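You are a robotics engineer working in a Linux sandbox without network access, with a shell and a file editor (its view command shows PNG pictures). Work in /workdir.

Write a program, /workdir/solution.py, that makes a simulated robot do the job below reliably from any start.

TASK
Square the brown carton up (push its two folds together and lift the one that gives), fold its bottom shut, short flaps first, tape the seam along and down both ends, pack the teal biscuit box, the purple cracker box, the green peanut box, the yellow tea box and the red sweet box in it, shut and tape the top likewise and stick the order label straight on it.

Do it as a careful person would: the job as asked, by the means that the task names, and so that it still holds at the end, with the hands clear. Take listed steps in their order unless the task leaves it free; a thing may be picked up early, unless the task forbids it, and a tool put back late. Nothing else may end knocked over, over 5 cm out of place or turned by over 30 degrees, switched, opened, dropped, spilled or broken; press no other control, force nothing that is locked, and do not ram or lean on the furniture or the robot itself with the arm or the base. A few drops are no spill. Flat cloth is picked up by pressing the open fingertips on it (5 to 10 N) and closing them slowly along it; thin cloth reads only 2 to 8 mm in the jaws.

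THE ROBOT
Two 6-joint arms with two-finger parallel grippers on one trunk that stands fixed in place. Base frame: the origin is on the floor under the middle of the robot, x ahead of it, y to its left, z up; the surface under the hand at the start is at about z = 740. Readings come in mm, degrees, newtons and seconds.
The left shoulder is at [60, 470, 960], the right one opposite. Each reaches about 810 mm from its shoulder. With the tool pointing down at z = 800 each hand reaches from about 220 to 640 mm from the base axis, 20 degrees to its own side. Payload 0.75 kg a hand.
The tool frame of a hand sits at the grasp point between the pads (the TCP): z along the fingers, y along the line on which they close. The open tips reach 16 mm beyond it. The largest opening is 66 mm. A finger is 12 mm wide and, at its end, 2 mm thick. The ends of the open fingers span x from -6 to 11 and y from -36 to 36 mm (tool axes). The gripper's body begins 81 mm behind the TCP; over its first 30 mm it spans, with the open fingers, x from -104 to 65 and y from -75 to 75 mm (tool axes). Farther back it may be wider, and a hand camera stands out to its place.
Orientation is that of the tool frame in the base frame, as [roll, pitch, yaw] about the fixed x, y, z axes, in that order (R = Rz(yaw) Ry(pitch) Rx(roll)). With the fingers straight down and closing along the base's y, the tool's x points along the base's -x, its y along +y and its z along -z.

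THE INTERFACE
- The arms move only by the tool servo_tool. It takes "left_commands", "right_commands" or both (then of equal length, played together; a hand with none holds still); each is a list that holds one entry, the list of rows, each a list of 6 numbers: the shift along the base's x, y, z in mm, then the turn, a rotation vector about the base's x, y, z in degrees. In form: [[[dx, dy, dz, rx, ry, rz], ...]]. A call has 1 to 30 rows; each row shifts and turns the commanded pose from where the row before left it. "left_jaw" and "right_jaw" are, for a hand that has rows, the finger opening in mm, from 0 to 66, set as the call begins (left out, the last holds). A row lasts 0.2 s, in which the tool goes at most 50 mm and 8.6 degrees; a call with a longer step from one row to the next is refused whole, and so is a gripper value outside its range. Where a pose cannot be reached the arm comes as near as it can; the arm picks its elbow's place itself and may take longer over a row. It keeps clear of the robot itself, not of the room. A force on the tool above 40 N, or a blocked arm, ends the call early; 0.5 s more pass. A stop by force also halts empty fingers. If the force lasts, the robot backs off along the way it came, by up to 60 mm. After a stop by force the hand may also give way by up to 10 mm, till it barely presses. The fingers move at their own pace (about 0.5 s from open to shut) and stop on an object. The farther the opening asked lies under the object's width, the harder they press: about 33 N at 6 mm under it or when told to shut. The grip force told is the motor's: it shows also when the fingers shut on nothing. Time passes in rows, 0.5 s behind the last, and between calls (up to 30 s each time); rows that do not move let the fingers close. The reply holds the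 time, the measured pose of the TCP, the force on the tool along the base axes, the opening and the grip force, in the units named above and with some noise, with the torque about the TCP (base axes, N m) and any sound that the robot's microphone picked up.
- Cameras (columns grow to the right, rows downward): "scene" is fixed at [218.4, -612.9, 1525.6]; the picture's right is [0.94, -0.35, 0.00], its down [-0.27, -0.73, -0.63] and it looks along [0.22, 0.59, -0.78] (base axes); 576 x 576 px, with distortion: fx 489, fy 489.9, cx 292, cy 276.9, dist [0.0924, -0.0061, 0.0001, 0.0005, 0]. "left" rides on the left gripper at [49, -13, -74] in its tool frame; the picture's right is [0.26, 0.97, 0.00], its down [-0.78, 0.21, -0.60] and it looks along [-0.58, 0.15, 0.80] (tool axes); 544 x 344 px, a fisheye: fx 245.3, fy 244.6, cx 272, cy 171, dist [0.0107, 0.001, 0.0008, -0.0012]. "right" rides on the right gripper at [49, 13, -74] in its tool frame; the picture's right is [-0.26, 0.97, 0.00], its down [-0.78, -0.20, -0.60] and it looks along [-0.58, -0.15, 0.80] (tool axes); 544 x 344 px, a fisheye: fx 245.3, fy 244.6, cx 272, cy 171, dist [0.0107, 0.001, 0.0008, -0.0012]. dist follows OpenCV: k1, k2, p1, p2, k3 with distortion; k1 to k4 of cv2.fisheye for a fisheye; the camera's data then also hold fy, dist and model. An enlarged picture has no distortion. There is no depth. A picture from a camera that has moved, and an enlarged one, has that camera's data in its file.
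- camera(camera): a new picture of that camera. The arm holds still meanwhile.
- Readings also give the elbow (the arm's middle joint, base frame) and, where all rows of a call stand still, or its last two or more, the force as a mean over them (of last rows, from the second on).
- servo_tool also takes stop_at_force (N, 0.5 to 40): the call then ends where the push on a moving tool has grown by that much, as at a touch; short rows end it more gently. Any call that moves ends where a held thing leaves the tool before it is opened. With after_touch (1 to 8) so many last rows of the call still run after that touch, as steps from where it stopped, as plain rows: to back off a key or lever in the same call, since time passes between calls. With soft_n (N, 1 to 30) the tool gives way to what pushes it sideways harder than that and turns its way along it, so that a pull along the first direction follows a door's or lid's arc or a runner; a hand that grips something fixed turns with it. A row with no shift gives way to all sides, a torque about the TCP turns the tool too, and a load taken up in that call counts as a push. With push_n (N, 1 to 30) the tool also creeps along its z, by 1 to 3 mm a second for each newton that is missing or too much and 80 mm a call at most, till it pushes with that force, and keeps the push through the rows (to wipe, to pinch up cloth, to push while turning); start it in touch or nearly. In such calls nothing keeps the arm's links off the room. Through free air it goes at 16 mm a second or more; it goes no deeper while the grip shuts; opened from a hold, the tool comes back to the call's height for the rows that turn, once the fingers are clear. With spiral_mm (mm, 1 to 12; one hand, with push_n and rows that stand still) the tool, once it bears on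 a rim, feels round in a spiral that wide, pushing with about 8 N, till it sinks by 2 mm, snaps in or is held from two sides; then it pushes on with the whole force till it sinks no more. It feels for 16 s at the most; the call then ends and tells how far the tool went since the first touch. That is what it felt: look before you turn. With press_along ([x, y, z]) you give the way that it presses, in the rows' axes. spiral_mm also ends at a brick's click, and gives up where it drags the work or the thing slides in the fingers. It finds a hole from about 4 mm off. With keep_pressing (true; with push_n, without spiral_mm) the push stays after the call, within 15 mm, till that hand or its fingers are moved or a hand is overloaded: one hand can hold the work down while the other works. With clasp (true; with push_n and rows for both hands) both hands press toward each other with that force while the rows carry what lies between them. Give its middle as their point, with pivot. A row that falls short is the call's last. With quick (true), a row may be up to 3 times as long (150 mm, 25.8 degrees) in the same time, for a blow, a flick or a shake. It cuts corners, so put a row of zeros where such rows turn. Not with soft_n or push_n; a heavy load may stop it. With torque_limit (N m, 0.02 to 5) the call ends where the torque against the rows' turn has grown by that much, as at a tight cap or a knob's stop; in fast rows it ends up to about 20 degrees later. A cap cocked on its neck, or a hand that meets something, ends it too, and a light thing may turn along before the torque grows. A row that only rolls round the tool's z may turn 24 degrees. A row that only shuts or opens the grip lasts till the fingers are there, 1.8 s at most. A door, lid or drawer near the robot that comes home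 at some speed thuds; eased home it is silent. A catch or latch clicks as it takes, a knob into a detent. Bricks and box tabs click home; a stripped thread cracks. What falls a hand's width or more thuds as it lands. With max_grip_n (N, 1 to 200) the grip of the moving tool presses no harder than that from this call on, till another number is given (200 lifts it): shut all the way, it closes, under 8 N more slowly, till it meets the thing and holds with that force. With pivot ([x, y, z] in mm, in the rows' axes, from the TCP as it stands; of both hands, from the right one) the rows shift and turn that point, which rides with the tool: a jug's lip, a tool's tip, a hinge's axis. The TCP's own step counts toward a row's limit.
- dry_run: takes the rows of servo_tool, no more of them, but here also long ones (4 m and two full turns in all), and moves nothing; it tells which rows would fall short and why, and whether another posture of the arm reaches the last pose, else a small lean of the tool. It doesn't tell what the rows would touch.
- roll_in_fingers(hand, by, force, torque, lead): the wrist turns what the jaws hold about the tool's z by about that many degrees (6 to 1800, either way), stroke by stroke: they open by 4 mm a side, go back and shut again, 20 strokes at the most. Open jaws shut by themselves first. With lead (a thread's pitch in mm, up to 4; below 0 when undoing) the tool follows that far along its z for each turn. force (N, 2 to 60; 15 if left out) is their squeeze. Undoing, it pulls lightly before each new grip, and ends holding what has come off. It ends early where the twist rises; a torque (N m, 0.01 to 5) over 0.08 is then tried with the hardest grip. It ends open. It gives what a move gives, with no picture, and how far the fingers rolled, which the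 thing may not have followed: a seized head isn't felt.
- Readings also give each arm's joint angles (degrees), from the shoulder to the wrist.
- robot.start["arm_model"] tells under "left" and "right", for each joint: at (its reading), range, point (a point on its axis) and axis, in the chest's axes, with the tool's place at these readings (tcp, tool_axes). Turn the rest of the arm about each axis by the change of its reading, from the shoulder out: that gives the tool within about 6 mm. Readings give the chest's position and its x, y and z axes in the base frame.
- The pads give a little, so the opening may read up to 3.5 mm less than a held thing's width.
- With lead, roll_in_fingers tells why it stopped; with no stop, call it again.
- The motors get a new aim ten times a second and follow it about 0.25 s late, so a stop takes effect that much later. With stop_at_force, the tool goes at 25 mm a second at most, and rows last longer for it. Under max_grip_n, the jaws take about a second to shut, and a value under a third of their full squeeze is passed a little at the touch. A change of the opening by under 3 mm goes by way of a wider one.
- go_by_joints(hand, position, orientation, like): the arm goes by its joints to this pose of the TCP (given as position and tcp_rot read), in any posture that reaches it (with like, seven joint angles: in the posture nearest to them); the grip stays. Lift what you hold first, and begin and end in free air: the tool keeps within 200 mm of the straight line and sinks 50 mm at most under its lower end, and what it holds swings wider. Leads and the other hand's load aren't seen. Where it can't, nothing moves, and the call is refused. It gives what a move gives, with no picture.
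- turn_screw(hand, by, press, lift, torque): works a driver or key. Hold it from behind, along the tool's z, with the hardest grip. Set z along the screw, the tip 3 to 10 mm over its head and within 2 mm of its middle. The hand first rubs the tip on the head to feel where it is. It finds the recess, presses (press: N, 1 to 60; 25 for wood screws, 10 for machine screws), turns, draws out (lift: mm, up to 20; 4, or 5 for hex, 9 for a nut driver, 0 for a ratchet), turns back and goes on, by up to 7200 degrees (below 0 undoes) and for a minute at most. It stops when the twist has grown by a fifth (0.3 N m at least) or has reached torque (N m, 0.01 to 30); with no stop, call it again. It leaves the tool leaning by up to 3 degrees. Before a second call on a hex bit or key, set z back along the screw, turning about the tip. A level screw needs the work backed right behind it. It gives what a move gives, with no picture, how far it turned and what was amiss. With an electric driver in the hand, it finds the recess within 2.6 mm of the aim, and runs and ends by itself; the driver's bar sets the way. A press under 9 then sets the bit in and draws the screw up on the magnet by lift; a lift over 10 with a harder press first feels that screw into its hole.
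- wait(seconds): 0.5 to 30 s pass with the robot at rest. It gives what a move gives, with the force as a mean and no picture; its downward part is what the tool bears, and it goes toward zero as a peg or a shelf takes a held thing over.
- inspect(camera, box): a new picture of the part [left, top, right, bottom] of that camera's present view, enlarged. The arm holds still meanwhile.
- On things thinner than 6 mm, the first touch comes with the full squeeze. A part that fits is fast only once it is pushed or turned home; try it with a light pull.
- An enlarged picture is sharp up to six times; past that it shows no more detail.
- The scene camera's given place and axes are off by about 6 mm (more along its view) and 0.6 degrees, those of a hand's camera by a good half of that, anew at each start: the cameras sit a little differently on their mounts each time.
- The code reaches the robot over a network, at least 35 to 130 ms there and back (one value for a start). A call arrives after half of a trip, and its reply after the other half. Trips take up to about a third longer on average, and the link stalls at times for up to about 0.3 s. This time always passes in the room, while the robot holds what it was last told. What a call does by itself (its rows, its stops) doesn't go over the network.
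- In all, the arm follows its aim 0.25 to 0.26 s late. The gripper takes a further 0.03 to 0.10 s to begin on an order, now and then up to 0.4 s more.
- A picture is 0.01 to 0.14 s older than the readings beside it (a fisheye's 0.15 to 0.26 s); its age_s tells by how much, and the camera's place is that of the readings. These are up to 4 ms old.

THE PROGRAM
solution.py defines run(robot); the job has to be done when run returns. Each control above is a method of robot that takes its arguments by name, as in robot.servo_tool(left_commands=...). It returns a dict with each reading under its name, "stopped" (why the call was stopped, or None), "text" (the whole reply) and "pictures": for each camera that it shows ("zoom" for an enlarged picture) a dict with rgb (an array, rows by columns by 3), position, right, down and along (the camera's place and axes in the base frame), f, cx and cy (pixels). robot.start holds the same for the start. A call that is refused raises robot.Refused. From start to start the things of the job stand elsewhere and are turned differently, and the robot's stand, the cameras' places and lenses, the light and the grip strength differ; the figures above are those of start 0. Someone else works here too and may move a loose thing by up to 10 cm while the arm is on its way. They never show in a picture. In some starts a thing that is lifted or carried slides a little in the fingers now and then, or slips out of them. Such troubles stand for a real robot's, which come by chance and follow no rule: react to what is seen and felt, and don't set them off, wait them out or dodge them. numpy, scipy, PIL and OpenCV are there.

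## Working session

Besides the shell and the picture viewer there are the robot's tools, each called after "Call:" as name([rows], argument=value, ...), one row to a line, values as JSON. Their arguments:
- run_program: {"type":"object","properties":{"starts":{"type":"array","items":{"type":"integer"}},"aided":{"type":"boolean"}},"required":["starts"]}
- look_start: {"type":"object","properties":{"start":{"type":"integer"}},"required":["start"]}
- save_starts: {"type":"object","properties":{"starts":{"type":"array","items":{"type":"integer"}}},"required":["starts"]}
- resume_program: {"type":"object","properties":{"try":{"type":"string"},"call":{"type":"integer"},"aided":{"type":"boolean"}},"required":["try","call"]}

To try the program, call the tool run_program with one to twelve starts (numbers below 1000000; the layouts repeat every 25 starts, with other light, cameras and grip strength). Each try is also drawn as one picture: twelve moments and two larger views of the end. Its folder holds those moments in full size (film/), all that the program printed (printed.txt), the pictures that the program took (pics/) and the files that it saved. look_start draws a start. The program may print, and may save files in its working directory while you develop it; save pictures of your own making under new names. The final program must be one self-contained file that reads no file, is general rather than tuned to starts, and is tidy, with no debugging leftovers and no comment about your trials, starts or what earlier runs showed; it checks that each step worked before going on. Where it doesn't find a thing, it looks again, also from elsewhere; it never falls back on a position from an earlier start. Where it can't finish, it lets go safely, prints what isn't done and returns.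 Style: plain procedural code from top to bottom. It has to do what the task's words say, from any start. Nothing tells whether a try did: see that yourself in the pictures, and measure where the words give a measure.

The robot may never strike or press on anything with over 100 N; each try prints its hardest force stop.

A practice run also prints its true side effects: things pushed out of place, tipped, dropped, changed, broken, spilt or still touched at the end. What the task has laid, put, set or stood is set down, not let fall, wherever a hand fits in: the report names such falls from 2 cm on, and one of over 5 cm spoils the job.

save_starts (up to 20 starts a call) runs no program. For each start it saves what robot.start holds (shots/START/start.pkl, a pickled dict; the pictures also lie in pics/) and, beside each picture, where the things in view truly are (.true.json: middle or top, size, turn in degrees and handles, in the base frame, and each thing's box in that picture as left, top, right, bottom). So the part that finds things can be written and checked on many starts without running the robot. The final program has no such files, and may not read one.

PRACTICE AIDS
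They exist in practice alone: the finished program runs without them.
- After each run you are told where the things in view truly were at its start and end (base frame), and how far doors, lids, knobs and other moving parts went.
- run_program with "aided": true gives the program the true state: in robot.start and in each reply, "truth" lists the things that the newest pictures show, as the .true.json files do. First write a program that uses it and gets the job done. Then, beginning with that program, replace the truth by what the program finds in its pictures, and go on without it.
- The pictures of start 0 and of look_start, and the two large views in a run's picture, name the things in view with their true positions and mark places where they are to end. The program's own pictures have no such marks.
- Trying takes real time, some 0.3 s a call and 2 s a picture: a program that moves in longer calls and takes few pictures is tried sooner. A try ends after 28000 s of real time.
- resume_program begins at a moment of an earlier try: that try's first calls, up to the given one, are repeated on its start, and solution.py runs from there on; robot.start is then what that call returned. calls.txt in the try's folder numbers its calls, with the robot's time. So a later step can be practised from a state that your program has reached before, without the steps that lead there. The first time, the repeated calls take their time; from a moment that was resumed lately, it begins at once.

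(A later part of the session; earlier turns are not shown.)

```bash
cd /workdir; cat src/30_things* src/33_match*
```

```text
# ---------------------------------------------------------------- the things
# A standing carton's frame lies on the table under its middle: u (x) along it to the left, v (y) towards the robot.

HALF_LONG, HALF_WIDE, HEIGHT, CARD, FLAP = 113.5, 78.5, 115, 3.5, 76
LEGS = 74  # how much higher it stands while it is bottom up, on its open top flaps
RIGHT_END, LEFT_END, NEAR, FAR = range(4)
SPRUNG_BACK = 52  # the angle at which a long flap rests once it has been folded
SIDES = ((180, 111.75, 109, 144), (0, 111.75, 109, 144), (90, 76.75, 113, 214), (-90, 76.75, 113, 214))  # way out, reach, hinge height, width
BOXES = {"teal": vec(115, 50, 36), "green": vec(90, 45, 34), "yellow": vec(80, 52, 42),
         "purple": vec(110, 48, 40), "red": vec(70, 40, 26)}  # in the best order for packing
LABEL, LABEL_HEIGHT = vec(114, 76), 815
ROLL, ROLLER, ROLLER_RADIUS, GUN_HEIGHT = vec(35.5, 8.5, 0), vec(141.5, -50.5, 0), 12, 769
GUN = [block(pose(ROLL - UP * 2, rz(a)), (106, 42, 54)) for a in (0, 45, 90, 135)] + [
    between((-154, -28, -15), (-33, -7, 15)), between((129, -62, -29), (153, -24, 29)), between((60, -55, -29), (135, -20, 25))]
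FEEDER = [between((-36, -58, -75), (88, 58, 0)), between((-57, -38, -2), (0, 38, 0))]  # in the label's frame, which overhangs at -x


def on_table(x, y, turn, height=0):
    return pose((x, y, TABLE + height), rz(turn))


def turn_of(T):
    return heading(T[:3, 0])


def lying(T, angle):
    """A lying carton's frame is on the table under its lowest wall, with x towards its top end and y towards the left fold.

    Its angle is that of the short walls: 2 when flat, 90 when square.
    """
    return SimpleNamespace(pose=T, angle=angle, legs=None)


def standing(T, legs, flaps=(0, 0, 0, 0)):
    return SimpleNamespace(pose=T, legs=legs, flaps=list(flaps))


def changed(thing, **fields):
    return SimpleNamespace(**{**vars(thing), **fields})


def with_flaps(carton, angles):
    return changed(carton, flaps=[angles.get(side, angle) for side, angle in enumerate(carton.flaps)])


def flap_frame(carton, side, angle):
    """On the middle of a flap's hinge: x out of its outer face, z towards its free edge."""
    way_out, reach, height, _ = SIDES[side]
    return carton.pose @ pose(UP * (carton.legs + height), rz(way_out)) @ pose((reach, 0, 0), ry(-angle))


def tube_blocks(tube):
    rise = vec(0, -cos(tube.angle), sin(tube.angle)) * 150
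    corners, blocks = [vec(0, 110, CARD), vec(0, -110, CARD), vec(0, -110, CARD) + rise, vec(0, 110, CARD) + rise], []
    for a, b in zip(corners, corners[1:] + corners[:1]):
        wall = tube.pose @ pose((a + b) / 2, frame((1, 0, 0), a - b))
        for along, length, slit in ((0, HEIGHT - 8, 0), (-92.5, 78, 6), (92.5, 78, 6)):
            blocks.append(block(wall @ pose((CARD / 2, 0, along)), (CARD, norm(b - a) - slit, length)))
    return blocks


def carton_blocks(carton):
    """The carton's sheets of card, each with x outwards."""
    if carton.legs is None:
        return tube_blocks(carton)
    blocks = [block(carton.pose @ pose(UP * (carton.legs + CARD), ry(90)), (2 * CARD, 2 * HALF_WIDE, 2 * HALF_LONG))]
    for side, angle in enumerate(carton.flaps):
        height, width = carton.legs + SIDES[side][2], SIDES[side][3]
        blocks.append(block(flap_frame(carton, side, 0) @ pose(-UP * height / 2), (CARD, width + 13, height)))
        blocks.append(block(flap_frame(carton, side, angle) @ pose(UP * FLAP / 2), (CARD, width, FLAP)))
    return blocks


def note_carton(carton):
    S.carton, S.place["carton"], S.room["carton"] = carton, carton.pose, carton_blocks(carton)


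def note_place(name, T):
    S.place[name] = T
    S.room[name] = [block(T, S.sizes[name])] if name in BOXES else placed(T, GUN if name == "gun" else FEEDER)


def note_neighbours():
    """The things of another job stand to the right of the gun: a low tray in front, taller parts behind it."""
    y = S.place["gun"][1, 3]
    S.room["neighbours"] = [between((200, -1200, 700), (900, y - 90, 792)), between((480, -1200, 700), (900, y - 108, 862))]


# ---------------------------------------------------------------- matching a model of a thing to pictures

WOOD = vec(170, 138, 99)
HUES = {"teal": (183, 24, 0.10), "green": (120, 50, 0.07), "yellow": (48, 12, 0.20), "purple": (334, 25, 0.08),
        "red": (5, 15, 0.18), "tape": (29, 12, 0.48), "card": (31, 12, 0.16)}  # hue, its tolerance, least saturation
BUDGET, BEAM = 250000, 6


def balance_colours(views, middle):
    """Each camera's gains are to give the table the colour of its wood."""
    table = np.array(list(itertools.product(range(280, 640, 15), middle + np.arange(-300, 301, 15), [TABLE])))
    colours = {view.camera: [] for view in views}
    for view in views:
        pixels = project(view, table)
        colours[view.camera].extend(sample(view.rgb, pixels)[sample(view.free, pixels, cv2.INTER_NEAREST) > 0])
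    S.gains = {camera: WOOD / np.median(seen, 0) for camera, seen in colours.items()}


def picture_map(view, kind, shrink):
    """For the picture, shrunk by this factor: its edges' structure tensor, or how much each pixel has of a colour."""
    def ramp(values, low, high):
        return np.clip((values - low) / (high - low), 0, 1)

    def shrunk(image):
        return cv2.GaussianBlur(cv2.resize(image, None, fx=1 / shrink, fy=1 / shrink, interpolation=cv2.INTER_AREA), (0, 0), 0.8)

    if (kind, shrink) in view.maps:
        return view.maps[kind, shrink]
    rgb = np.float32(view.rgb * S.gains[view.camera])
    if kind == "edges":
        logs = np.log(shrunk(rgb) + 25)
        logs = 2.5 * logs - 1.5 * logs.mean(2, keepdims=True)
        gx, gy = (cv2.Sobel(logs, cv2.CV_32F, *axis, scale=1 / 8) for axis in ((1, 0), (0, 1)))
        image = np.dstack([(gx * gx).mean(2), (gx * gy).mean(2), (gy * gy).mean(2)])
        if shrink > 1:
            image = 0.4 * image + 0.5 * shrink * shrunk(picture_map(view, kind, 1))
    else:
        hue, saturation, value = cv2.split(cv2.cvtColor(cv2.GaussianBlur(rgb, (0, 0), 0.8), cv2.COLOR_RGB2HSV))
        saturation *= value / (value + 25)
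        if kind in HUES:
            middle, tolerance, least = HUES[kind]
            image = shrunk(ramp(np.abs(wrap(hue - middle)), tolerance, 0.6 * tolerance) * ramp(saturation, least, least + 0.08))
        else:
            image = shrunk(ramp(saturation, 0.28, 0.18) * (ramp(value, 120, 170) if kind == "white" else ramp(value, 135, 95)))
    view.maps[kind, shrink] = image
    return image


def line(a, b, step=7):
    """Marks on an edge: pairs of points a millimetre apart."""
    count = math.ceil(norm(b - a) / step)
    points = a + (b - a) * ((np.arange(count) + 0.5) / count)[:, None]
    return np.stack([points, points + unit(b - a)], 1)


def outline(blocks, step=7):
    corners = np.array(list(itertools.product((-1, 1), repeat=3)))
    return np.vstack([line(*apply(b.pose, np.array([p, q]) * b.half), step) for b in blocks
                      for p, q in itertools.combinations(corners, 2) if (p != q).sum() == 1 and norm((p - q) * b.half) > 9])


def rectangle(T, half, step):
    corners = apply(T, [(x * half[0], y * half[1], 0) for x, y in ((1, 1), (-1, 1), (-1, -1), (1, -1), (1, 1))])
    return np.vstack([line(a, b, step) for a, b in itertools.pairwise(corners)])


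def ring(middle, radius, count=36):
    return np.array([[middle + rz(a + da)[:, 0] * radius for da in (0, 57 / radius)] for a in np.arange(count) * 360 / count])


def model_of(blocks, edges, *patches):
    """What a thing looks like. A patch is a colour, what a point is worth with that colour and without it, and the points."""
    parts = [("edges", (0.75, -0.25), edges)] + [(kind, worth, points[:, None]) for kind, worth, points in patches]
    return SimpleNamespace(blocks=blocks, parts=parts)


def depth_map(view, blocks):
    """How far a quarter-size picture sees before the fingers, an arm or one of the blocks gets in the way."""
    if "depth" not in view.maps:
        free = view.free[2::4, 2::4]
        directions = local_rays(view, np.dstack(np.meshgrid(*(np.arange(n) * 4 + 1.5 for n in free.shape[::-1]))))
        view.maps["depth"] = directions, free * first_hit(np.zeros(3), directions, placed(inverse(view.pose), view.arms))
    directions, depth = view.maps["depth"]
    return np.float32(np.minimum(depth, first_hit(np.zeros(3), directions, placed(inverse(view.pose), blocks))))


def sights_of(views, name):
    """The views, each with how far it sees among the things other than this one."""
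    others = [b for thing, blocks in S.room.items() if thing not in (name, "table", "bench", "poster", "neighbours") for b in blocks]
    others += [b for arm in ARMS if S.load[arm].name != name for b in placed(where(arm), S.load[arm].blocks)]
    return [SimpleNamespace(view=view, depth=depth_map(view, others) + 5) for view in views]


def in_sight(sight, points):
    depth = sample(sight.depth, project(sight.view, points) / 4 - 0.375, cv2.INTER_NEAREST)
    return depth > norm(points - sight.view.pose[:3, 3])


def evidence(sight, model, poses, blur, every=1, first=0):
    """For each part of the model, in each of the poses: how well each of its marks shows, and whether it is in sight."""
    view, found = sight.view, []
    eyes = np.einsum("ni,nij->nj", view.pose[:3, 3] - poses[:, :3, 3], poses[:, :3, :3])[:, None]
    shrink = 2 ** int(np.clip(round(math.log2(blur * view.focal[0] / np.median(norm(eyes)) / 2)), 0, 3))
    for kind, _, marks in model.parts:
        marks = marks[97 * first % min(every, len(marks))::every]
        pixels = project(view, marks.reshape(-1, 3) @ poses[:, :3, :3].transpose(0, 2, 1) + poses[:, None, :3, 3])
        pixels, distance = pixels.reshape(len(poses), *marks.shape[:2], 2), norm(marks[:, 0] - eyes)
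        at = pixels[:, :, 0] + 0.5
        clear = (sample(sight.depth, at / 4 - 0.5, cv2.INTER_NEAREST) > distance) & ~hidden(eyes, marks[:, 0], model.blocks, 2)
        shows = sample(picture_map(view, kind, shrink), at / shrink - 0.5)
        if kind == "edges":
            (c, s), (xx, xy, yy) = np.moveaxis(pixels[:, :, 1] - pixels[:, :, 0], -1, 0), np.moveaxis(shows, -1, 0)
            along = np.abs(xx * c * c + 2 * xy * c * s + yy * s * s) / (c * c + s * s + 1e-9)
            across = np.maximum(np.sqrt(np.abs(xx + yy - along)) - 2 * np.sqrt(along), 0)
            shows = across / (across + 0.025)
        found.append((shows, clear))
    return found


def scores(sights, model, poses, blur):
    """The more poses there are, the fewer of the marks are used."""
    every = math.ceil(len(sights) * min(len(poses) * sum(len(marks) for *_, marks in model.parts) / BUDGET, 25))
    return every * np.concatenate([
        sum(((without + (worth - without) * shows) * clear).sum(1) for k, sight in enumerate(sights)
            for (_, (worth, without), _), (shows, clear) in zip(model.parts, evidence(sight, model, some, blur, every, k)))
        for some in np.array_split(poses, math.ceil(len(poses) / 4000))])


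def appraise(sights, model, T):
    """For each part of the model in this pose: how well it shows on average, and how many times over it is in sight."""
    parts = zip(*(evidence(sight, model, T[None], 2) for sight in sights))
    return [vec(np.sum(shows * clear) / max(np.sum(clear), 1), np.sum(clear) / clear.shape[-1])
            for shows, clear in (map(np.array, zip(*part)) for part in parts)]


def fit(sights, model, guess, span, step=14, plane=np.eye(4)):
    """The model's best pose within span (x, y, turn) of the guess. It moves in this plane of its own frame."""
    def poses(moves):
        T, c, s = np.tile(np.eye(4), (len(moves), 1, 1)), np.cos(np.radians(moves[:, 2])), np.sin(np.radians(moves[:, 2]))
        T[:, :2, 3], T[:, 0, 0], T[:, 0, 1], T[:, 1, 0], T[:, 1, 1] = moves[:, :2], c, -s, s, c
        return guess @ plane @ T @ inverse(plane)

    def merits(moves, blur):
        return scores(sights, model, poses(moves), blur) - np.minimum(norm(moves[:, :2]) / 10, 8)

    steps = step * vec(1, 1, 57 / norm(model.parts[0][2][:, 0, :2]).max())
    moves = np.array(list(itertools.product(*(np.arange(-n, n + 1) for n in np.round(span / steps))))) * steps
    while len(moves) > 600:
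        moves = moves[np.argsort(-merits(moves, step))[:len(moves) // 4]]
    for level in itertools.count():
        merit = merits(moves, steps[0])
        best = moves[np.argsort(-merit)[:max(2, 3 * BEAM >> level)]]
        if steps[0] < 1:
            return SimpleNamespace(pose=poses(best)[0], score=merit.max(), parts=appraise(sights, model, poses(best)[0]))
        steps /= 2
        nearby = np.array(list(itertools.product((-1, 0, 1), repeat=3)))
        moves = np.unique(np.round(best[:, None] / steps + nearby).reshape(-1, 3), axis=0) * steps
```

```bash
cd /workdir; cat src/35_find* src/40_square*
```

```text
# ---------------------------------------------------------------- finding the things

NEARBY, ANYWHERE, TABLE_MIDDLE = (112, 112), (240, 600), vec(500, -130)
RIVAL_HANDICAP, TAPE_CONTRAST = 5, 0.16


def grid(xs, ys, z=0.0):
    return np.array(list(itertools.product(xs, ys, [z])), float)


def box_model(name, size):
    body = [block(np.eye(4), size)]
    skin = np.vstack([surface([block(np.eye(4), size - 8 * (np.arange(3) != k))], 11) for k in range(3)])
    skin = skin[(np.abs(skin) > size / 2 - 1).any(1) & (skin[:, 2] > 1 - size[2] / 2)]
    return model_of(body, outline(body, 5), (name, (0.75, -0.25), skin), ("card", (-0.4, 0.05), skin))


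def label_model(on_feeder=True):
    paper = [block(np.eye(4), (*LABEL, 0.2))]
    white = ("white", (0.4, -0.3), grid(np.linspace(-52, 52, 9), np.linspace(-34, 34, 6), 0.1))
    dark = ("dark", (0.5, -0.5), np.vstack([grid(np.linspace(-15, 75, 9), (-47, 47)), grid((66, 76), np.linspace(-36, 36, 6))]))
    return model_of(paper, outline(paper, 6), *[white, dark][:1 + on_feeder])


def gun_model():
    top, handle = ROLL + UP * 23, GUN[4]
    edges = np.vstack([ring(top, 54, 48), ring(top, 38, 48), outline([handle], 8)])
    red = np.vstack([ring(top, 31, 16)[:, 0], ring(top, 20, 8)[:, 0], grid(np.linspace(-145, -42, 12), (-22, -13), 15)])
    return model_of([handle, *(block(b.pose, (100, 41, 48)) for b in GUN[:4])], edges, ("red", (1, -0.5), red))


def carton_model(carton):
    """The outlines of its sheets of card, without a lying carton's creases, which hardly show."""
    blocks = carton_blocks(changed(carton, pose=np.eye(4)))
    edges = np.vstack([rectangle(b.pose @ pose((b.half[0], 0, 0), ry(90)), b.half[[2, 1]], 9) for b in blocks])
    creases = np.isclose(np.abs(edges[:, 0, 0]), HEIGHT / 2 - 4) & (carton.legs is None)
    return model_of(blocks, edges[~creases], ("card", (0.03, -0.3), surface(blocks, 45)))


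def best_of(fits):
    return max(fits, key=lambda found: found.score)


def spot_box(name, sights, guess, span, doubt):
    """The box lies flat or, less likely, on its long side."""
    fits = []
    for size, favour in ((BOXES[name], 1), (BOXES[name][[0, 2, 1]], 0.8)) if doubt else ((S.sizes[name], 1),):
        found = fit(sights, box_model(name, size), on_table(*guess[:2, 3], turn_of(guess), size[2] / 2), (*span, 90))
        fits.append(changed(found, size=size, score=found.score * favour))
    best = best_of(fits)
    if seen := best.score > 12 and best.parts[1][0] > 0.3:
        S.sizes[name] = best.size
        note_place(name, best.pose)
    return seen


def likeliest_carton(sights, guess, span, rivals):
    """The carton is in the state that was noted, unless one of the rival states fits clearly better."""
    def fitted(carton, span=None, rival=True):
        model = carton_model(carton)
        found = fit(sights, model, fit(sights, model, carton.pose, (*span, 30)).pose if span else carton.pose, (10, 10, 2), 5)
        return changed(found, carton=changed(carton, pose=found.pose), score=found.score - RIVAL_HANDICAP * rival, rival=rival)

    best, shift = fitted(changed(S.carton, pose=guess), span, False), (guess - S.carton.pose)[:3, 3]
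    for other in rivals:
        if other.legs is not None and other.legs == best.carton.legs:
            best = best_of([best, fitted(changed(other, pose=best.pose))])
        else:
            best = best_of([best, fitted(changed(other, pose=shifted(other.pose, shift)), span)])
    for change in (8, 4, 2) if best.rival and best.carton.legs is None else ():
        best = best_of([best] + [fitted(changed(best.carton, angle=a)) for a in best.carton.angle + vec(-change, change) if a >= 7])
    return best


def spot(name, views, span=NEARBY, doubt=False):
    """Notes where the views show the thing, if they do so within this span of its last place. Tells whether they do.

    In doubt, the thing may also be in another state than the one that was noted.
    """
    sights, guess = sights_of(views, name), S.place[name]
    if span == ANYWHERE:
        guess = pose((*TABLE_MIDDLE, guess[2, 3]), guess[:3, :3])
    if name in BOXES:
        return spot_box(name, sights, guess, span, doubt)
    if name == "carton":
        found = likeliest_carton(sights, guess, span, S.rivals * doubt)
        if seen := found.score > 10 and found.parts[0][0] > 0.26 and found.parts[1][0] > 0.7:
            note_carton(found.carton)
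            S.rivals = [] if doubt else S.rivals
        return seen
    found = fit(sights, gun_model() if name == "gun" else label_model(), guess, (*span, 40))
    if seen := found.score > 12 and found.parts[0][0] > 0.42 and found.parts[1][0] > 0.3:
        note_place(name, found.pose)
    return seen


def middle_of(name):
    return np.mean([b.pose[:3, 3] for b in carton_blocks(S.carton)], 0) if name == "carton" else S.place[name][:3, 3]


def views_near(name):
    return views_of(middle_of(name), {"carton": 560, "gun": 480}.get(name, 330))


def top_of(name):
    middle = middle_of(name)
    return vec(*middle[:2], surface(S.room.get(name, []))[:, 2].max(initial=middle[2]))


def find(name):
    """Finds the thing near its last place or else, with a hand's camera, anywhere on the table.

    If the carton seems to be in an unexpected state, it is looked at from above as well.
    """
    views, places = views_near(name), [top_of(name)] + [vec(480, S.middle + y, TABLE) for y in (0, 220, -220)]
    if name == "carton" and S.rivals and (first := likeliest_carton(sights_of(views, name), S.carton.pose, NEARBY, S.rivals)).rival:
        S.room[name] = S.room[name] + carton_blocks(first.carton)
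        views += peer(top_of(name), UP)
    if not (spot(name, views, NEARBY, True) or any(spot(name, peer(at, UP) + [look("scene")], ANYWHERE, True) for at in places)):
        raise Trouble(f"{title(name)} was not found")
    S.mislaid.discard(name)


def title(name):
    return f"the {name} box" if name in BOXES else f"the {name}"


def look_again(name, limit=14):
    """Someone may have moved the thing while the hand was on its way. Returns the small correction that its pose needs."""
    expected, views = S.place[name], views_near(name)
    if not spot(name, views) and any(in_sight(sight, surface(S.room[name])).mean() > 0.4 for sight in sights_of(views, name)):
        S.mislaid.add(name)
    elif norm(difference(expected, S.place[name]) / (limit, limit, 4, 1, 1, limit / 2)) < 1:
        return S.place[name] @ inverse(expected)
    raise Trouble(f"{title(name)} is not where it was")


def close_in(arm, name, options, jaw, what=None, least=3):
    """Like approach, with the options corrected by a new look at the thing from there."""
    first = approach(arm, options, jaw, what or title(name), [name], least)
    correction = look_again(name, 36)
    options = [changed(o, way=list(correction @ o.way), cost=o.cost + 6 * (o.way is not first.way)) for o in options]
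    return approach(arm, options, jaw, what or title(name), [name], least - 4)


def surface_heights(points):
    """The true heights of those of the calibration's points that lie on the table or on top of a thing; 0 for the others."""
    heights = np.where((points[:, 0] < 680) & (points[:, 1] > S.place["gun"][1, 3] - 50), TABLE, 0)
    for b in [S.room[name][0] for name in (*BOXES, "label")] + [S.room["label"][1], *S.room["carton"]]:
        inside = (np.abs(apply(inverse(b.pose), points)[:, :2]) < b.half[:2]).all(1)
        heights[inside] = np.maximum(heights[inside], b.pose[2, 3] + b.half[2])
    return heights * (np.abs(points[:, 2] - heights) < 9)


def find_everything():
    """Calibrates the arms and the cameras on pictures of the table, and finds the things in these pictures."""
    S.place = {name: on_table(*TABLE_MIDDLE, 0, height - TABLE) for name, height in (("label", LABEL_HEIGHT), ("gun", GUN_HEIGHT))}
    S.place.update({name: on_table(*TABLE_MIDDLE, 0) for name in BOXES})
    eye = vec(*S.robot.start["pictures"]["scene"]["position"])
    choose_parking(eye, TABLE_MIDDLE[1])
    both(*S.parking.values())
    S.scene = look("scene")
    balance_colours([S.scene], TABLE_MIDDLE[1])
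    S.middle = S.place["label"][1, 3] + 145 if spot("label", [S.scene], ANYWHERE) else TABLE_MIDDLE[1]
    choose_parking(eye, S.middle)
    views = survey(S.middle)
    bundle = calibrate(views)
    balance_colours(views, S.middle)
    missing = [name for name in S.place if not spot(name, views, ANYWHERE, True)]
    S.carton = lying(on_table(420, S.middle, 0), 2)
    S.place["carton"] = S.carton.pose
    if not spot("carton", [S.scene]):
        missing.append("carton")
    if not missing:
        adjust(views, bundle, surface_heights(bundle.points))
    for name in S.place:
        if name in missing or not spot(name, views, (28, 28)):
            find(name)
    note_neighbours()
    S.leftmost = max(S.place[name][1, 3] for name in BOXES) + 10


def colour_area(view, kind, T, half):
    """How many square millimetres of a level rectangle show this colour."""
    points = apply(T, grid(*(np.arange(-h, h, 4) for h in half)))
    pixels = project(view, points)
    return 16 * (sample(picture_map(view, kind, 1), pixels) * sample(view.free, pixels, cv2.INTER_NEAREST)).sum()


def tape_shows(view, face, start, end):
    """How strongly a band of the tape's width stands out on a face (x along the seam, z outwards); None if it is not in sight."""
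    across = np.arange(-60, 61, 3)
    points = apply(face, grid(np.linspace(start, end, 6), across))
    if unit((view.pose - face)[:3, 3]) @ face[:3, 2] < 0.2 or in_sight(sights_of([view], "carton")[0], points).mean() < 0.9:
        return None
    logs = np.median(np.log(sample(view.rgb, project(view, points)) + 20.0).reshape(6, -1, 3), 0)
    logs = 2.5 * logs - 1.5 * logs.mean(1, keepdims=True)

    def step_at(v):
        return logs[(across > v + 3) & (across < v + 16)].mean(0) - logs[(across < v - 3) & (across > v - 16)].mean(0)

    return max(np.sqrt(max(0, -step_at(v - 24) @ step_at(v + 24))) for v in range(-15, 16, 3))


# ---------------------------------------------------------------- squaring the carton up
# The flat carton gives only if the fingertips' edges bear on the folds right between the two layers of card;
# pressed higher or lower, it lifts as a whole.

TIP_CORNERS = np.array([(x, y, 16) for x in (-3, 8) for y in (-2, 2)], float)
FINGER_SIDE = vec(-5.4, 0, 9.8)
OPENING = ((2, 12), (7, 17), (14, 20), (24, 18), (32, 11), (40, 7), (50, 5), (60, 4), (70, 4), (82, 3))  # angle, squeeze
LANDING_GAP, OVERFOLDING = 7, (88, 100, 112, 124, 135)


def shoved(angle, give):
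    """How far the carton has gone to the right by this angle. At first the right hand shoves it up to the left one."""
    return give * np.interp(angle, (40, 82), (0, 1)) - LANDING_GAP


def opening_angles(tube):
    return [tube.angle] + [angle for angle, _ in OPENING if angle > tube.angle + 3]


@functools.cache
def leaning_away(angle, towards, least, roll):
    """The left hand's steepest orientation in which its body clears the wall at this angle."""
    for tilt in range(least, 50, 3):
        R = aim(towards, tilt, roll)
        body = apply(tip(vec(0, 0, 0), R), surface(hand_blocks("left")))
        if (body[body[:, 2] < 160 * sin(angle)] @ vec(0, sin(angle), cos(angle))).min(initial=0) > -4:
            break
    return R


def left_fold_way(tube, give, along, towards, tilt, roll):
    """The closed fingertips stand against the left fold and lean away from the wall as it rises."""
    def at(angle, gap=0.0):
        R = leaning_away(min(round(angle, -1) + 10, 85), towards, tilt, roll)
        corners, height = TIP_CORNERS @ R.T, np.interp(angle, (40, 50, 82), (0, 4, 10) if give else (0, 0, 0))
        fold = 110 + CARD * sin(angle) - height * cos(angle) - shoved(angle, give)
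        return tube.pose @ pose(vec(along, fold + gap, height) - (0, corners[:, 1].min(), corners[:, 2].min()), R)

    landing = at(tube.angle)
    return [shifted(landing, UP * 70), landing, *map(at, opening_angles(tube)), shifted(at(82, 30), UP * 70)]


def right_fold_way(tube, give, along, towards, first_tilt, last_tilt):
    """The side of the closed fingers takes the right fold up, leans over it, and presses it on past square and back."""
    def at(angle, gap=0.0):
        tilt = np.interp(angle, (24, 45, 62, 82, 112, 135), (first_tilt, 2, -16, -25, -27, last_tilt))
        R = ry(-np.interp(angle, (100, 135), (0, 20))) @ aim(np.interp(angle, (24, 100), (towards, 85)), tilt)
        height = 2 * CARD + 150 * sin(angle) - np.interp(tube.angle, (4, 10), (0, 5))
        return tube.pose @ tip(vec(along, -110 - 150 * cos(angle) - shoved(angle, give) - gap, height), R, FINGER_SIDE)

    landing = at(tube.angle, 2 * LANDING_GAP + 1)
    past = map(at, opening_angles(tube) + [*OVERFOLDING, 120, 100, 85])
    return [shifted(landing, UP * 70), landing, *past, shifted(at(85, 40), UP * 50)]


def right_fold_options(tube):
    options = []
    for give, along, towards, first, last in itertools.product((0, 50, 100, 150), (-10, -36, 25), (85, 72), (23, 17), (-27, -12)):
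        cost = give / 12 + abs(along + 15) / 10 + (85 - towards) / 8 + (23 - first) / 4 + (last + 27) / 3
        options.append(option(right_fold_way(tube, give, along, towards, first, last), cost, give=give, along=along))
    return options


def left_fold_options(tube, give, middle):
    options = []
    for along, towards, roll in itertools.product((42, 20, -2, -24, -44), (-100, -86, -72, -60), (0, 180)):
        cost = abs(along - middle - 15) / 10 + ((towards + 86) / 11) ** 2 + roll / 120
        options.append(option(left_fold_way(tube, give, along, towards, 22 if roll else 25, roll), cost))
    return options


def squaring_score(tube):
    right = choose("right", right_fold_options(tube), 0, ["carton", "table", "left"], least=2)
    left = right and choose("left", left_fold_options(tube, right.give, right.along), 0, ["carton", "table", "right"], least=2)
    return min(left.score, right.score) if left else -math.inf


def dragging_options(arm, tube, place):
    """A hand's fingertips press on the flat carton, near the fold on its side, and take it along."""
    options, spots = [], (90, 50, 10) if arm == "left" else (-200, -160, -120)
    for (k, across), along, swing, tilt in itertools.product(enumerate(spots), (0, -36, 36, -80), (0, -25, 25), (16, 30, 44, 55)):
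        point = apply(tube.pose, (along, across, 9 if arm == "left" else 12))
        press = tip(point, aim(heading(point - SHOULDER[arm]) + swing, tilt))
        end = place @ inverse(tube.pose) @ press
        options.append(option([shifted(press, UP * 45), press, end, shifted(end, UP * 45)], 5 * k + (abs(along) + abs(swing) + tilt) / 15))
    return options


def can_drag(tube, place):
    return all(choose(arm, dragging_options(arm, tube, place), 0, ["carton", *ARMS]) for arm in ARMS)


def squaring_place(tube):
    """The flat carton where it lies or, if the hands hardly get at its folds there, at a better place nearby, if any."""
    best, best_score, places = tube, squaring_score(tube), []
    turns = [turn for turn in range(-32, 33, 8) if abs(turn) < 10 or abs(turn_of(tube.pose) + turn) < 12]
    for x, y, turn in itertools.product((20, 0, -35, -70), (0, -15, 15, -30, 30, -45, 55), turns) if best_score < 6 else ():
        step = vec(x, y, 0, 0, 0, turn)
        swept = [placed(stepped(tube.pose, step * t), [between((-132, -260, 0), (132, 110, 12))])[0] for t in (0.5, 1)]
        moved = changed(tube, pose=stepped(tube.pose, step))
        if free_round("carton", swept) > 9 and apply(moved.pose, (0, -75, 0))[0] > 335:
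            places.append((3 + norm(step[:3]) / 20 + abs(turn) / 8, moved))
    for cost, moved in sorted(places, key=lambda entry: entry[0]):
        if best_score < 12 - cost and (score := min(squaring_score(moved), 14) - cost) > best_score and can_drag(tube, moved.pose):
            best, best_score = moved, score
    return best if best_score > -math.inf else None


def clear_left_fold():
    """Carries the box that lies nearest to the left fold elsewhere."""
    name = min(BOXES, key=lambda name: norm(S.place[name][:3, 3] - apply(S.carton.pose, (0, 130, 0))))
    S.room["kept free"] = placed(S.carton.pose, [between((-132, -260, -8), (132, 160, 0))])
    try:
        if not carry_nearer(name, ARMS):
            raise Trouble("the hands cannot get at the carton's folds")
    finally:
        del S.room["kept free"]


def drag_tube(place):
    """The soft arms trail behind, so they are led on till the fingertips have gone all the way."""
    ways = [approach(arm, dragging_options(arm, S.carton, place), 0, "the flat carton", ["carton"]).way for arm in ARMS]
    _, starts, ends, aways = look_again("carton") @ np.array(ways).swapaxes(0, 1)

    def hands_at(poses, leads=(0, 0), force=7):
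        both(*(pressing(shifted(T, lead), -UP * force) for T, lead in zip(poses, leads)), speed=9, turn=3, hold=1)
        return np.array([(T - where(arm))[:3, 3] * (1, 1, 0) for arm, T in zip(ARMS, poses)])

    both(*(shifted(T, UP * 12) for T in starts), speed=20)
    settle(*ARMS)
    at_rest, leads = hands_at(starts), np.zeros((2, 3))
    mark("pressed")
    for _ in range(4):
        lags = hands_at(ends, leads) - at_rest
        mark("dragged")
        if norm(lags).max() < 3:
            break
        leads = np.clip(leads + lags, -25, 25)
    hands_at(ends, -lags)
    both(*([shifted(T, -lag - UP * 45), shifted(T, -lag)] for T, lag in zip(aways, lags)), speed=15)
    note_carton(changed(S.carton, pose=place))


def touch_down(targets):
    """Lowers the fingertips till something holds them up. Tells for each hand how far above its target that is."""
    above = dict.fromkeys(targets, 2.5)
    for k in range(5):
        before = above
        both(*(pressing(shifted(targets[arm], UP * (before[arm] - 2.5)), -UP * 3) if arm in targets else None for arm in ARMS), speed=6, hold=1)
        above = {arm: where(arm)[2, 3] - targets[arm][2, 3] for arm in targets}
        if k and all(before[arm] - above[arm] < 1 for arm in targets):
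            break
    return above


def most_force(arm, direction):
    """The force that the soft arm can bring up without its command running too far ahead."""
    rest, pushing = (servo_pose(arm, S.q[arm], direction * newtons, 0, 0) for newtons in (0, 10))
    return 10 * 47 / norm((pushing - rest)[:3, 3])


def finger_distance():
    return norm(apply(where("left"), FINGERTIP) - apply(where("right"), FINGER_SIDE))


def square_up():
    """Squeezes the two folds and lifts the right one. The card springs back, so it is folded past square and held."""
    best = approach("right", right_fold_options(S.carton), 0, "the right fold", ["carton", "table"], least=-3)
    left = approach("left", left_fold_options(S.carton, best.give, best.along), 0, "the left fold", ["carton", "table"], least=-3).way
    correction = look_again("carton")
    left, right = correction @ left, correction @ best.way
    tube, S.rivals = S.carton, [changed(S.carton, angle=angle) for angle in (2, 25, 45, 65, 90)]
    across, angles, flat = tube.pose[:3, 1], opening_angles(tube), tube.angle < 5
    both(shifted(left[1], UP * 18), shifted(right[1], UP * 18), speed=20)
    settle(*ARMS)
    lowest = shifted(right[1], UP * (TABLE - apply(right[1], TIP_CORNERS)[:, 2].min()))
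    above = touch_down({"left": left[1], **({"right": lowest} if flat else {})})
    mark(f"landed {above}")
    if max(above.values()) > 6:
        raise Trouble("a fingertip did not come down beside the fold")
    left = [shifted(T, UP * above["left"]) for T in left]
    right = [shifted(T, UP * (above["right"] + S.fold_height) * flat) for T in right] if flat else right
    both(pressing(left[1], -UP * 5), [shifted(right[1], UP), shifted(right[1], across * 3)], speed=5)
    settle("right", within=0.7)
    run_way("right", pressing(right[2], across * 5), speed=5, hold=2)
    mark("shoved")
    left, right = ([shifted(T, (where(arm) - way[2])[:3, 3] * (1, 1, 0)) for T in way] for arm, way in zip(ARMS, (left, right)))
    line = unit((apply(left[2], FINGERTIP) - apply(right[2], FINGER_SIDE)) * (1, 1, 0))
    squeezes = np.minimum(np.interp(angles, *zip(*OPENING)), most_force("right", line))
    for k, (angle, f) in enumerate(zip(angles, squeezes)):
        down = 3 + 0.4 * f if angle < 45 or not best.give else 0
        both(pressing(left[2 + k], -line * min(0.7 * f + 1, most_force("left", line)) - UP * down),
             pressing(right[2 + k], line * f - UP * (2 if angle < 5 else max(0, angle - 24) * f / 40)), speed=7, turn=4, hold=k == 0)
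        mark(f"opening {angle} {f:.0f} {finger_distance():.1f}")
        if k == 0:
            closed = finger_distance()
        if flat and angle <= 24 and finger_distance() < 355:
            S.fold_height -= 1.4
            raise Trouble("a fingertip slid over the fold")
        if flat and angle == 24 and finger_distance() > closed - 4:
            S.fold_height += 1
            both(pressing(left[2], -line * 4 - UP * 5), pressing(right[2], line * 5), speed=12)
            raise Trouble("the carton lifted without opening")
    square, *past, back1, back2, back3, away = right[2 + len(angles):]
    run_way("right", pressing(square, across * 3 - UP * 14), speed=8, hold=1)
    mark("pressed")
    run_way("left", left[-1], speed=20)
    S.room["carton"] = placed(tube.pose, [between((-132, -114 - best.give, 0), (132, 120 - best.give, 157))])
    park("left")
    for T in past:
        run_way("right", pressing(T, across - UP * 10), speed=10, turn=3)
        mark("past")
    call("wait", seconds=8)
    run_way("right", [back1, back2, back3, away], speed=12)
    mark("squared")
    note_carton(lying(tube.pose @ pose((0, LANDING_GAP - best.give, 0)), 90))


# ---------------------------------------------------------------- standing it bottom up

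HALF_TUBE = HEIGHT / 2 + LEGS
TUBE = 2 * vec(HALF_TUBE, HALF_LONG, HALF_WIDE)


def flap_grasp(oblique, pitch):
    """The fingers above and below the upper bottom flap, relative to the tube's middle."""
    return about((-108, 0, 76.75), ry(pitch)) @ pose((-108, -15, 76.75), frame((cos(oblique), sin(oblique), 0), (0, 0, -1)))


def standing_options(tube, place):
    """Lifted, the tube comes into line with the fingers. It may land leaning, to rock upright between the loosened fingers."""
    def held_at(angle, share, above, pull):
        K = stepped(tube.pose, difference(tube.pose, place @ pose(R=rz(-90))) * share) @ pose((-HALF_WIDE * share, 0, above))
        K = K @ pose(R=ry(angle)) @ pose((-HALF_TUBE * share, 0, HALF_WIDE))
        return shifted(K, (-pull * sin(180 * share), 0, HALF_TUBE * (1 - share) * sin(angle)))

    options = []
    for oblique, pitch, pull, lean in itertools.product((0, 20, 35), (15, 25), (0, 40), (0, 9, 18)):
        grasp, inline = tube.pose @ pose(UP * HALF_WIDE) @ flap_grasp(oblique, pitch), flap_grasp(oblique, -3)
        swing = [held_at((90 - lean) * t, t, above, pull) @ flap_grasp(oblique, np.interp(t, (0, 0.45), (pitch, -3)))
                 for t, above in ((0, 22), (0.22, 24), (0.45, 24), (0.67, 24), (0.84, 24), (1, 18), (1, 0))]
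        upright = pose((held_at(90, 1, 0, 0) @ inline)[:3, 3], swing[-1][:3, :3])
        room = free_round("carton", [block(T @ inverse(inline), TUBE) for T in swing[2:]])
        if room > 3:
            cost = abs(oblique - 20) / 8 + (pitch - 15) / 3 + pull / 20 + lean / 4 + max(0, 20 - room)
            options.append(option([grasp @ pose((0, 0, -60)), grasp, *swing, upright, upright @ pose((0, 0, -62))], cost, to_tool=inverse(inline)))
    return options


def stand_up(place):
    best = close_in("right", "carton", standing_options(S.carton, place), 50, "the bottom flap")
    _, grasp, *swing, down, upright, away = best.way
    S.rivals = [S.carton, changed(S.carton, angle=50), standing(place, LEGS)]
    settle("right", within=3)
    run_way("right", grasp, speed=18)
    run_way("right", grasp, 0, hold=3)
    mark("pinched")
    S.load["right"] = load_of("carton", [block(best.to_tool, TUBE)], 1.5, best.to_tool[:3, 3])
    run_way("right", swing, speed=13, turn=5)
    settle("right", within=3)
    mark("swung")
    run_way("right", down, speed=6, hold=1)
    mark("down")
    S.load["right"] = EMPTY
    run_way("right", [down, down, upright], 26, speed=7)
    run_way("right", upright, 54, hold=1)
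    mark("upright")
    run_way("right", away, speed=15)
    note_carton(S.rivals.pop())
```

```bash
cd /workdir; cat src/60_flaps* src/70_tape* src/75_flip*
```

```text
# ---------------------------------------------------------------- folding the flaps
# A finger presses a flap's edge straight down while it follows the edge's arc, so the light carton does not slide.

def edge_of(carton, side, angle, along, reach=FLAP):
    return apply(flap_frame(carton, side, angle), (CARD / 2, along, reach))


def short_flap_way(carton, side, tilt, across):
    """One of the open fingers leans over the flap's edge and pushes it shut; then the two go down astride its hinge."""
    sign, way = (1 if side == LEFT_END else -1), []
    for angle in (0, 6, 12, 22, 35, 50, 65, 80, 95):
        R = carton.pose[:3, :3] @ ry(-sign * np.interp(angle, (50, 95), (30, 0))) @ aim(-90, tilt)
        back = 18 if angle <= 50 else 0
        face = vec(2.5, -sign * (35 + 0.42 * back), 16 - back)
        way.append(tip(edge_of(carton, side, angle, sign * across, FLAP if back else 57), R, face))
    for u, below in ((90, 12), (92, 35), (101, 35)):
        way.append(carton.pose @ tip(vec(sign * u, across, carton.legs + SIDES[side][2] - below), aim(-90, tilt)))
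    return [shifted(way[0], UP * 45), shifted(way[0], UP * 10), *way]


def short_flap_options(carton, side):
    return [option(short_flap_way(carton, side, tilt, across), abs(tilt - 24) / 4) for tilt, across in ((18, -20), (24, -30), (30, -40))]


def fold_short_flap(side):
    """The card springs back, so the flap is squeezed far past shut and held there for a while."""
    *way, astride, low, squeeze = close_in("right", "carton", short_flap_options(S.carton, side), 66, "a short flap").way
    S.rivals = [with_flaps(S.carton, {side: angle}) for angle in (0, 45, 90)]
    run_way("right", way[1], speed=15)
    settle("right")
    run_way("right", [pressing(T, -UP * force) for T, force in zip(way[2:], (3, 7, 7, 7, 7, 6, 5, 4, 4))]
            + [pressing(astride, -UP * 5)], speed=8, turn=4)
    mark("astride")
    run_way("right", pressing(low, -UP * 5), 50, speed=8)
    mark("low")
    run_regardless("right", squeeze, 22, speed=4, hold=3, max_grip_n=15)
    mark("squeezed")
    call("wait", seconds=10)
    run_way("right", [low, astride], 50, speed=8, max_grip_n=200)
    run_way("right", [shifted(astride, UP * 50), shifted(astride, UP * 130)], 66, speed=20)
    note_carton(S.rivals.pop())
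    mark("left")


def long_flap_way(carton, side, steepest, skew):
    """The undersides of the spread fingers lie across the flap's edge."""
    way = []
    for angle in (0, 5, 10, 20, 30, 40, 50, 60, 70, *((80, 86) if side == NEAR else (76,))):
        tilt = min(steepest, 134 - angle) if side == NEAR else 60
        edge = edge_of(carton, side, angle, 10 if side == NEAR else -10) - carton.pose[:3, 1] * CARD / 2 * (1 if side == NEAR else -1)
        way.append(tip(edge, carton.pose[:3, :3] @ aim(-90, tilt) @ rotation(unit((1, 0, 0.27)) * skew), vec(13.4, 0, -4)))
    return [shifted(way[0], UP * 40), shifted(way[0], UP * 10), *way]


def long_flap_options(carton, side):
    return [option(long_flap_way(carton, side, tilt, skew), (84 - tilt) / 4 + abs(skew) / 5)
            for tilt in ((84, 73, 62) if side == NEAR else (84,)) for skew in (0, -12, 12, -22, 22)]


def fold_long_flap(side):
    way = close_in("right", "carton", long_flap_options(S.carton, side), 36, "a long flap").way
    S.rivals = [S.carton, with_flaps(S.carton, {side: SPRUNG_BACK})]
    run_way("right", way[1], speed=15)
    settle("right")
    run_way("right", [pressing(way[2], -UP * 3)] + [pressing(T, -UP * 8.5) for T in way[3:]], speed=8, turn=4)
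    mark("long")
    if side == NEAR:
        call("wait", seconds=4)
        run_way("right", shifted(way[-2], UP * 110 + S.carton.pose[:3, 1] * 20))
    note_carton(with_flaps(S.carton, {NEAR: SPRUNG_BACK} if side == NEAR else {NEAR: 73, FAR: 80}))


def on_top(carton, u, v, above, towards, tilt):
    return carton.pose @ tip(vec(u, v, carton.legs + HEIGHT + above), aim(towards, tilt))


def holding_options(carton):
    """The left hand's spread fingertips on both long flaps, at the left end."""
    return [option([on_top(carton, 84, 0, above, 180, tilt) for above in (70, 32, 4, 0)], abs(tilt - 48) / 3) for tilt in (40, 48, 56)]


def hold_flaps():
    way = close_in("left", "carton", holding_options(S.carton), 62, "the long flaps").way
    run_way("left", way[1])
    settle("left")
    run_way("left", [way[2], pressing(way[3], -UP * 18)], speed=10)
    run_way("right", [goal("right"), shifted(goal("right"), UP * 40 - S.carton.pose[:3, 0] * 20)], speed=15)
    note_carton(changed(S.carton, flaps=[90] * 4))
    mark("held")


# ---------------------------------------------------------------- taping

HANDLE = vec(-37.3, -17.7, -16.4)
GUN_HELD = pose((-50, -17.7, -6), ry(-50) @ aim(0, 0, 180))  # lifted, it swings till its handle rests on the hand


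def gun_load(held):
    """The gun as a load, given the tool's pose in the gun's frame."""
    to_tool = inverse(held)
    return load_of("gun", placed(to_tool, GUN), 5.5, apply(to_tool, (20, 0, 0)), apply(to_tool, ROLLER), seat=-1)


SEATED_GUN = gun_load(GUN_HELD)


def gun_options(G, heights=(110, 45, 0)):
    """The fingers astride the front of the handle; a little askew where the wrist needs that."""
    options = []
    for pitch, lean, turn in itertools.product((33, 22), (0, -6, 6, -11, 11), (0, -5, 5)):
        grasp = tip(HANDLE, rz(turn) @ rx(lean) @ ry(-pitch) @ aim(0, 0, 180), vec(0, 0, 16))
        options.append(option([shifted(G @ grasp, UP * up) for up in heights], (33 - pitch) / 5 + abs(lean) / 2 + abs(turn) / 2, grasp=grasp))
    return options


def put_gun_back():
    home = S.home["gun"]
    above = approach("right", gun_options(home, (115, 75)), 22, "the gun's place", least=-3)
    T = home @ above.grasp
    run_way("right", above.way[1])
    settle("right", within=4)
    run_way("right", shifted(T, UP * 45), speed=15)
    S.load["right"] = EMPTY
    note_place("gun", S.home.pop("gun"))
    run_regardless("right", [pressing(shifted(T, UP * 25), UP * 3), pressing(shifted(T, UP * 2), UP)], speed=6, hold=2)
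    run_way("right", goal("right"), 50, hold=2)
    run_way("right", shifted(T, UP * 60), speed=15)


def gun_at(carton, held, u, above, lean):
    """The tool pose that has the roller's axis over the seam, this far above the top, with the gun leaning along it."""
    R = carton.pose[:3, :3] @ ry(-lean) @ np.column_stack([(0, 0, -1), (-1, 0, 0), (0, 1, 0)])
    return tip(apply(carton.pose, (u, 0, carton.legs + HEIGHT + above)), R, ROLLER) @ held


def holds_gun():
    return 16 < opening("right") < 30


def fetch_gun():
    """Gripped lightly, the gun swings to its seat as it is lifted."""
    T = close_in("right", "gun", gun_options(S.place["gun"]), 50).way[-1]
    S.mislaid.add("gun")
    run_way("right", shifted(T, UP * 40), speed=20)
    settle("right")
    run_way("right", T, speed=12)
    run_way("right", T, 0, hold=6, max_grip_n=18)
    mark("gun gripped")
    if not holds_gun():
        raise Trouble("the fingers missed the gun's handle")
    S.home.setdefault("gun", S.place["gun"])
    take_up("right", SEATED_GUN, GUN_HELD)
    run_way("right", shifted(T, UP * 125), speed=12)
    run_way("right", goal("right"), 0, hold=2, max_grip_n=200)
    mark("gun lifted")
    measure_gun()


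def measure_gun():
    """Finds how the gun sits in the hand."""
    guess = where("right") @ inverse(S.held)
    sights = sights_of(views_of(apply(guess, ROLL), 420), "gun")
    found = fit(sights, gun_model(), guess, (14, 14, 21), 7, pose(S.held[:3, 3], rx(90)))
    if not holds_gun() or found.parts[0][0] < 0.35:
        raise Trouble("the gun does not sit properly in the hand")
    S.held = inverse(found.pose) @ where("right")
    S.load["right"] = gun_load(S.held)


def taping_way(carton, held):
    """Up the right end, along the seam and down the left end, hopping over the edges: the stages of the gun's way."""
    wall = HALF_LONG + ROLLER_RADIUS
    stages = dict(start=[(-wall - 30, -25, 8), (-wall - 14, -47, 8)], first_end=[(-wall, -47, 8), (-wall, -7, 8)],
                  hop_up=[(-wall - 4, -3, 8), (-wall - 3, 27, 3), (-101, 27, 0)], first_half=[(-101, 12, 0), (-50, 12, 0)],
                  second_half=[(0, 12, 0), (98, 12, 0)],
                  hop_down=[(98, 22, 0), *((108, 22, lean) for lean in (-10, -22, -34, -46, -58)), (wall + 7, 16, -58), (wall + 7, -7, -58)],
                  last_end=[(wall, -7, -58), (wall, -42, -58)], cut=[(wall, -42, lean) for lean in (-49, -40, -32)],
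                  away=[(wall + 40, -40, -32), (wall + 30, 50, -25), (40, 70, 0)])
    return SimpleNamespace(**{name: [gun_at(carton, held, *place) for place in places] for name, places in stages.items()})


def taping_options(carton, held=GUN_HELD):
    return [option([T for stage in vars(taping_way(carton, held)).values() for T in stage])]


def steadying_options(carton):
    """The left hand's closed fingertips on the far edge of the top, clear of the gun."""
    return [option([on_top(carton, 60, -62, above, towards, tilt) for above in (45, 6, 0)], abs(towards - 130) / 3 + (tilt - 58) / 2)
            for towards in (120, 130, 140) for tilt in (58, 66)]


def tape_seam():
    def roll(stage, force, speed):
        run_way("right", [pressing(T, force) for T in stage], speed=speed, turn=5, hold=1)

    def measured_way():
        measure_gun()
        return taping_way(S.carton, S.held)

    approach("right", taping_options(S.carton, S.held), opening("right"), "the seam", ["carton", "left"], least=-5)
    look_again("carton")
    way, u = measured_way(), S.carton.pose[:3, 0]
    mark("gun ready")
    run_way("right", way.start, speed=20)
    settle("right")
    run_way("right", way.first_end[0], speed=4)
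    roll(way.first_end[:1], u * 9, 4)
    mark("touch")
    roll(way.first_end[1:], u * 9, 5)
    mark("first end")
    run_way("right", way.hop_up, speed=6)
    way = measured_way()
    run_way("right", shifted(way.hop_up[-1], -UP * 5), speed=6)
    settle("right")
    roll(way.first_half[:1], -UP * 8, 4)
    mark("landed")
    roll(way.first_half[1:], -UP * 8, 8)
    mark("first half")
    if norm(apply(where("right") - goal("right"), S.load["right"].contact)) > 18:
        raise Trouble("the roller did not get on to the carton's top")
    run_way("left", [goal("left"), shifted(goal("left"), UP * 30)], speed=15)
    steady = approach("left", steadying_options(S.carton), 0, "the carton's top", ["carton", "right"]).way
    run_way("left", [steady[1], pressing(steady[2], -UP * 18)], speed=10)
    mark("steady")
    roll(way.second_half, -UP * 8, 8)
    mark("second half")
    run_way("right", way.hop_down, speed=6)
    way = measured_way()
    run_way("right", way.hop_down[-1], speed=6)
    settle("right")
    roll(way.last_end[:1], -u * 10, 4)
    mark("touch")
    roll(way.last_end[1:], -u * 10, 5)
    mark("last end")
    roll(way.cut, -u * 8, 5)
    mark("cut")
    run_way("right", way.away[0], speed=8)
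    run_way("right", way.away[1:], speed=20)
    mark("away")
    run_way("left", steady[::-1], speed=20)


def bare_places():
    """Where along the seam and down the ends the pictures show no tape."""
    views, top, bare = views_near("carton"), S.carton.pose @ pose(UP * (S.carton.legs + HEIGHT)), []
    places = {"middle of the seam": (top, -45, 45)}
    for side, T in (("left", top), ("right", top @ pose(R=rz(180)))):
        places |= {f"{side} part of the seam": (T, 60, 100), f"{side} end": (T @ pose((HALF_LONG, 0, 0), ry(90)), 14, 34)}
    for what, (face, start, end) in places.items():
        def contrasts():
            return [contrast for view in views if (contrast := tape_shows(view, face, start, end)) is not None]

        if max(contrasts(), default=0) < TAPE_CONTRAST:
            views += peer(apply(face, (start, 0, 0)), face[:3, 2])
        if max(contrasts(), default=1) < TAPE_CONTRAST:
            bare.append(what)
    return bare


# ---------------------------------------------------------------- turning the carton over

CLASP_HEIGHT, CLASP_LIFT, CLASP_FORCE = 112, 165, 8


def turning_over(start, end, sense):
    """The poses of the carton's frame, raised to the height at which it is clasped: up, round and down."""
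    stages = [(0, CLASP_HEIGHT), *((t, CLASP_LIFT) for t in np.linspace(0, 1, 13)), (1, CLASP_LIFT - 15),
              (1, LEGS + HEIGHT - CLASP_HEIGHT)]
    poses = [stepped(start, difference(start, end) * t) @ pose(UP * height, rx(sense * 180 * t)) for t, height in stages]
    for C in poses[1:-2]:
        C[0, 3] += max(0, 350 - apply(C, (HALF_LONG, 0, 0))[0])
    return poses


def clasp_way(poses, side, turns):
    """A hand's way on the carton's left (1) or right (-1) end, from clear of the wall to clear of it again."""
    way = [C @ tip(vec(side * HALF_LONG, 0, 0), R) for C, R in zip(poses, turns)]
    return [shifted(way[0], poses[0][:3, 0] * 18 * side + UP * 8), *way, shifted(way[-1], poses[-1][:3, 0] * 15 * side + UP * 10)]


def driver_options(start, end):
    """The left hand turns the carton with its spread fingertips, on which it rocks to keep off the table."""
    options = []
    for sense, roll, first, last in itertools.product((1, -1), (0, 180), (15, 30, 42), (20, 32, 45)):
        pitches = [first] + [0] * 13 + [-0.7 * last, -last]
        way = clasp_way(turning_over(start, end, sense), 1, [aim(180, 90 - pitch, roll) for pitch in pitches])
        options.append(option(way, (first + last) / 20))
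    return options


def pivot_options(poses, wall=math.inf):
    """The carton turns on the right hand's closed fingertips. The hand keeps off a wall that rises this far above them."""
    options = []
    for oblique, tilt, roll in itertools.product((-55, -45, -35, -20), (36, 50, 60, 70), (-60, 0, 60, 120, 180)):
        R = aim(oblique, tilt, roll)
        body = apply(tip(vec(0, 0, 0), R), surface(hand_blocks("right")))
        if R[0, 2] > 0.42 and body[body[:, 2] < wall + 15, 0].max(initial=-math.inf) < -18:
            options.append(option(clasp_way(poses, -1, itertools.repeat(R)), 25 * (1 - R[0, 2])))
    return options


def clasp(poses, drivers, pivots):
    """Both hands press on the carton's ends while they take it through the poses."""
    ways = [approach("left", drivers, 60, "the carton's left end", ["carton"], least=0).way,
            approach("right", pivots, 0, "the carton's right end", ["carton"], least=0).way]
    correction = look_again("carton")
    left_way, right_way = (list(correction @ way) for way in ways)
    left, right = ([pressing(T, sign * CLASP_FORCE * C[:3, 0]) for T, C in zip(way[1:], poses)]
                   for way, sign in ((left_way, -1), (right_way, 1)))
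    settle(*ARMS)
    both([left_way[1], left[0]], [right_way[1], right[0]], speed=6, hold=2)
    mark("clasped")
    both(left[1:], right[1:], speed=11, turn=5, hold=2)
    mark("moved")
    both(left_way[-2:], right_way[-2:], speed=8)


def turning_options(carton, place):
    poses = turning_over(carton.pose, place, 0)
    return poses, driver_options(carton.pose, place), pivot_options(poses)


def turn_over(place):
    before = S.carton
    try:
        clasp(*turning_options(before, place))
    finally:
        S.rivals = [before, standing(place, 0)]
    note_carton(S.rivals.pop())


def sliding_options(carton, place):
    """The left hand's spread fingertips and the right hand's closed ones shove the carton along the table."""
    poses = [stepped(carton.pose, difference(carton.pose, place) * t) @ pose(UP * (70 + carton.legs / 2)) for t in np.linspace(0, 1, 6)]
    drivers = [option(clasp_way(poses, 1, itertools.repeat(aim(180, tilt))), abs(tilt - 50) / 5) for tilt in (35, 42, 50, 60)]
    return poses, drivers, pivot_options(poses, surface(carton_blocks(carton))[:, 2].max() - poses[0][2, 3])


def slide_carton(place):
    park(*ARMS)
    clasp(*sliding_options(S.carton, place))
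    note_carton(changed(S.carton, pose=place))
    park(*ARMS)
    find("carton")
```

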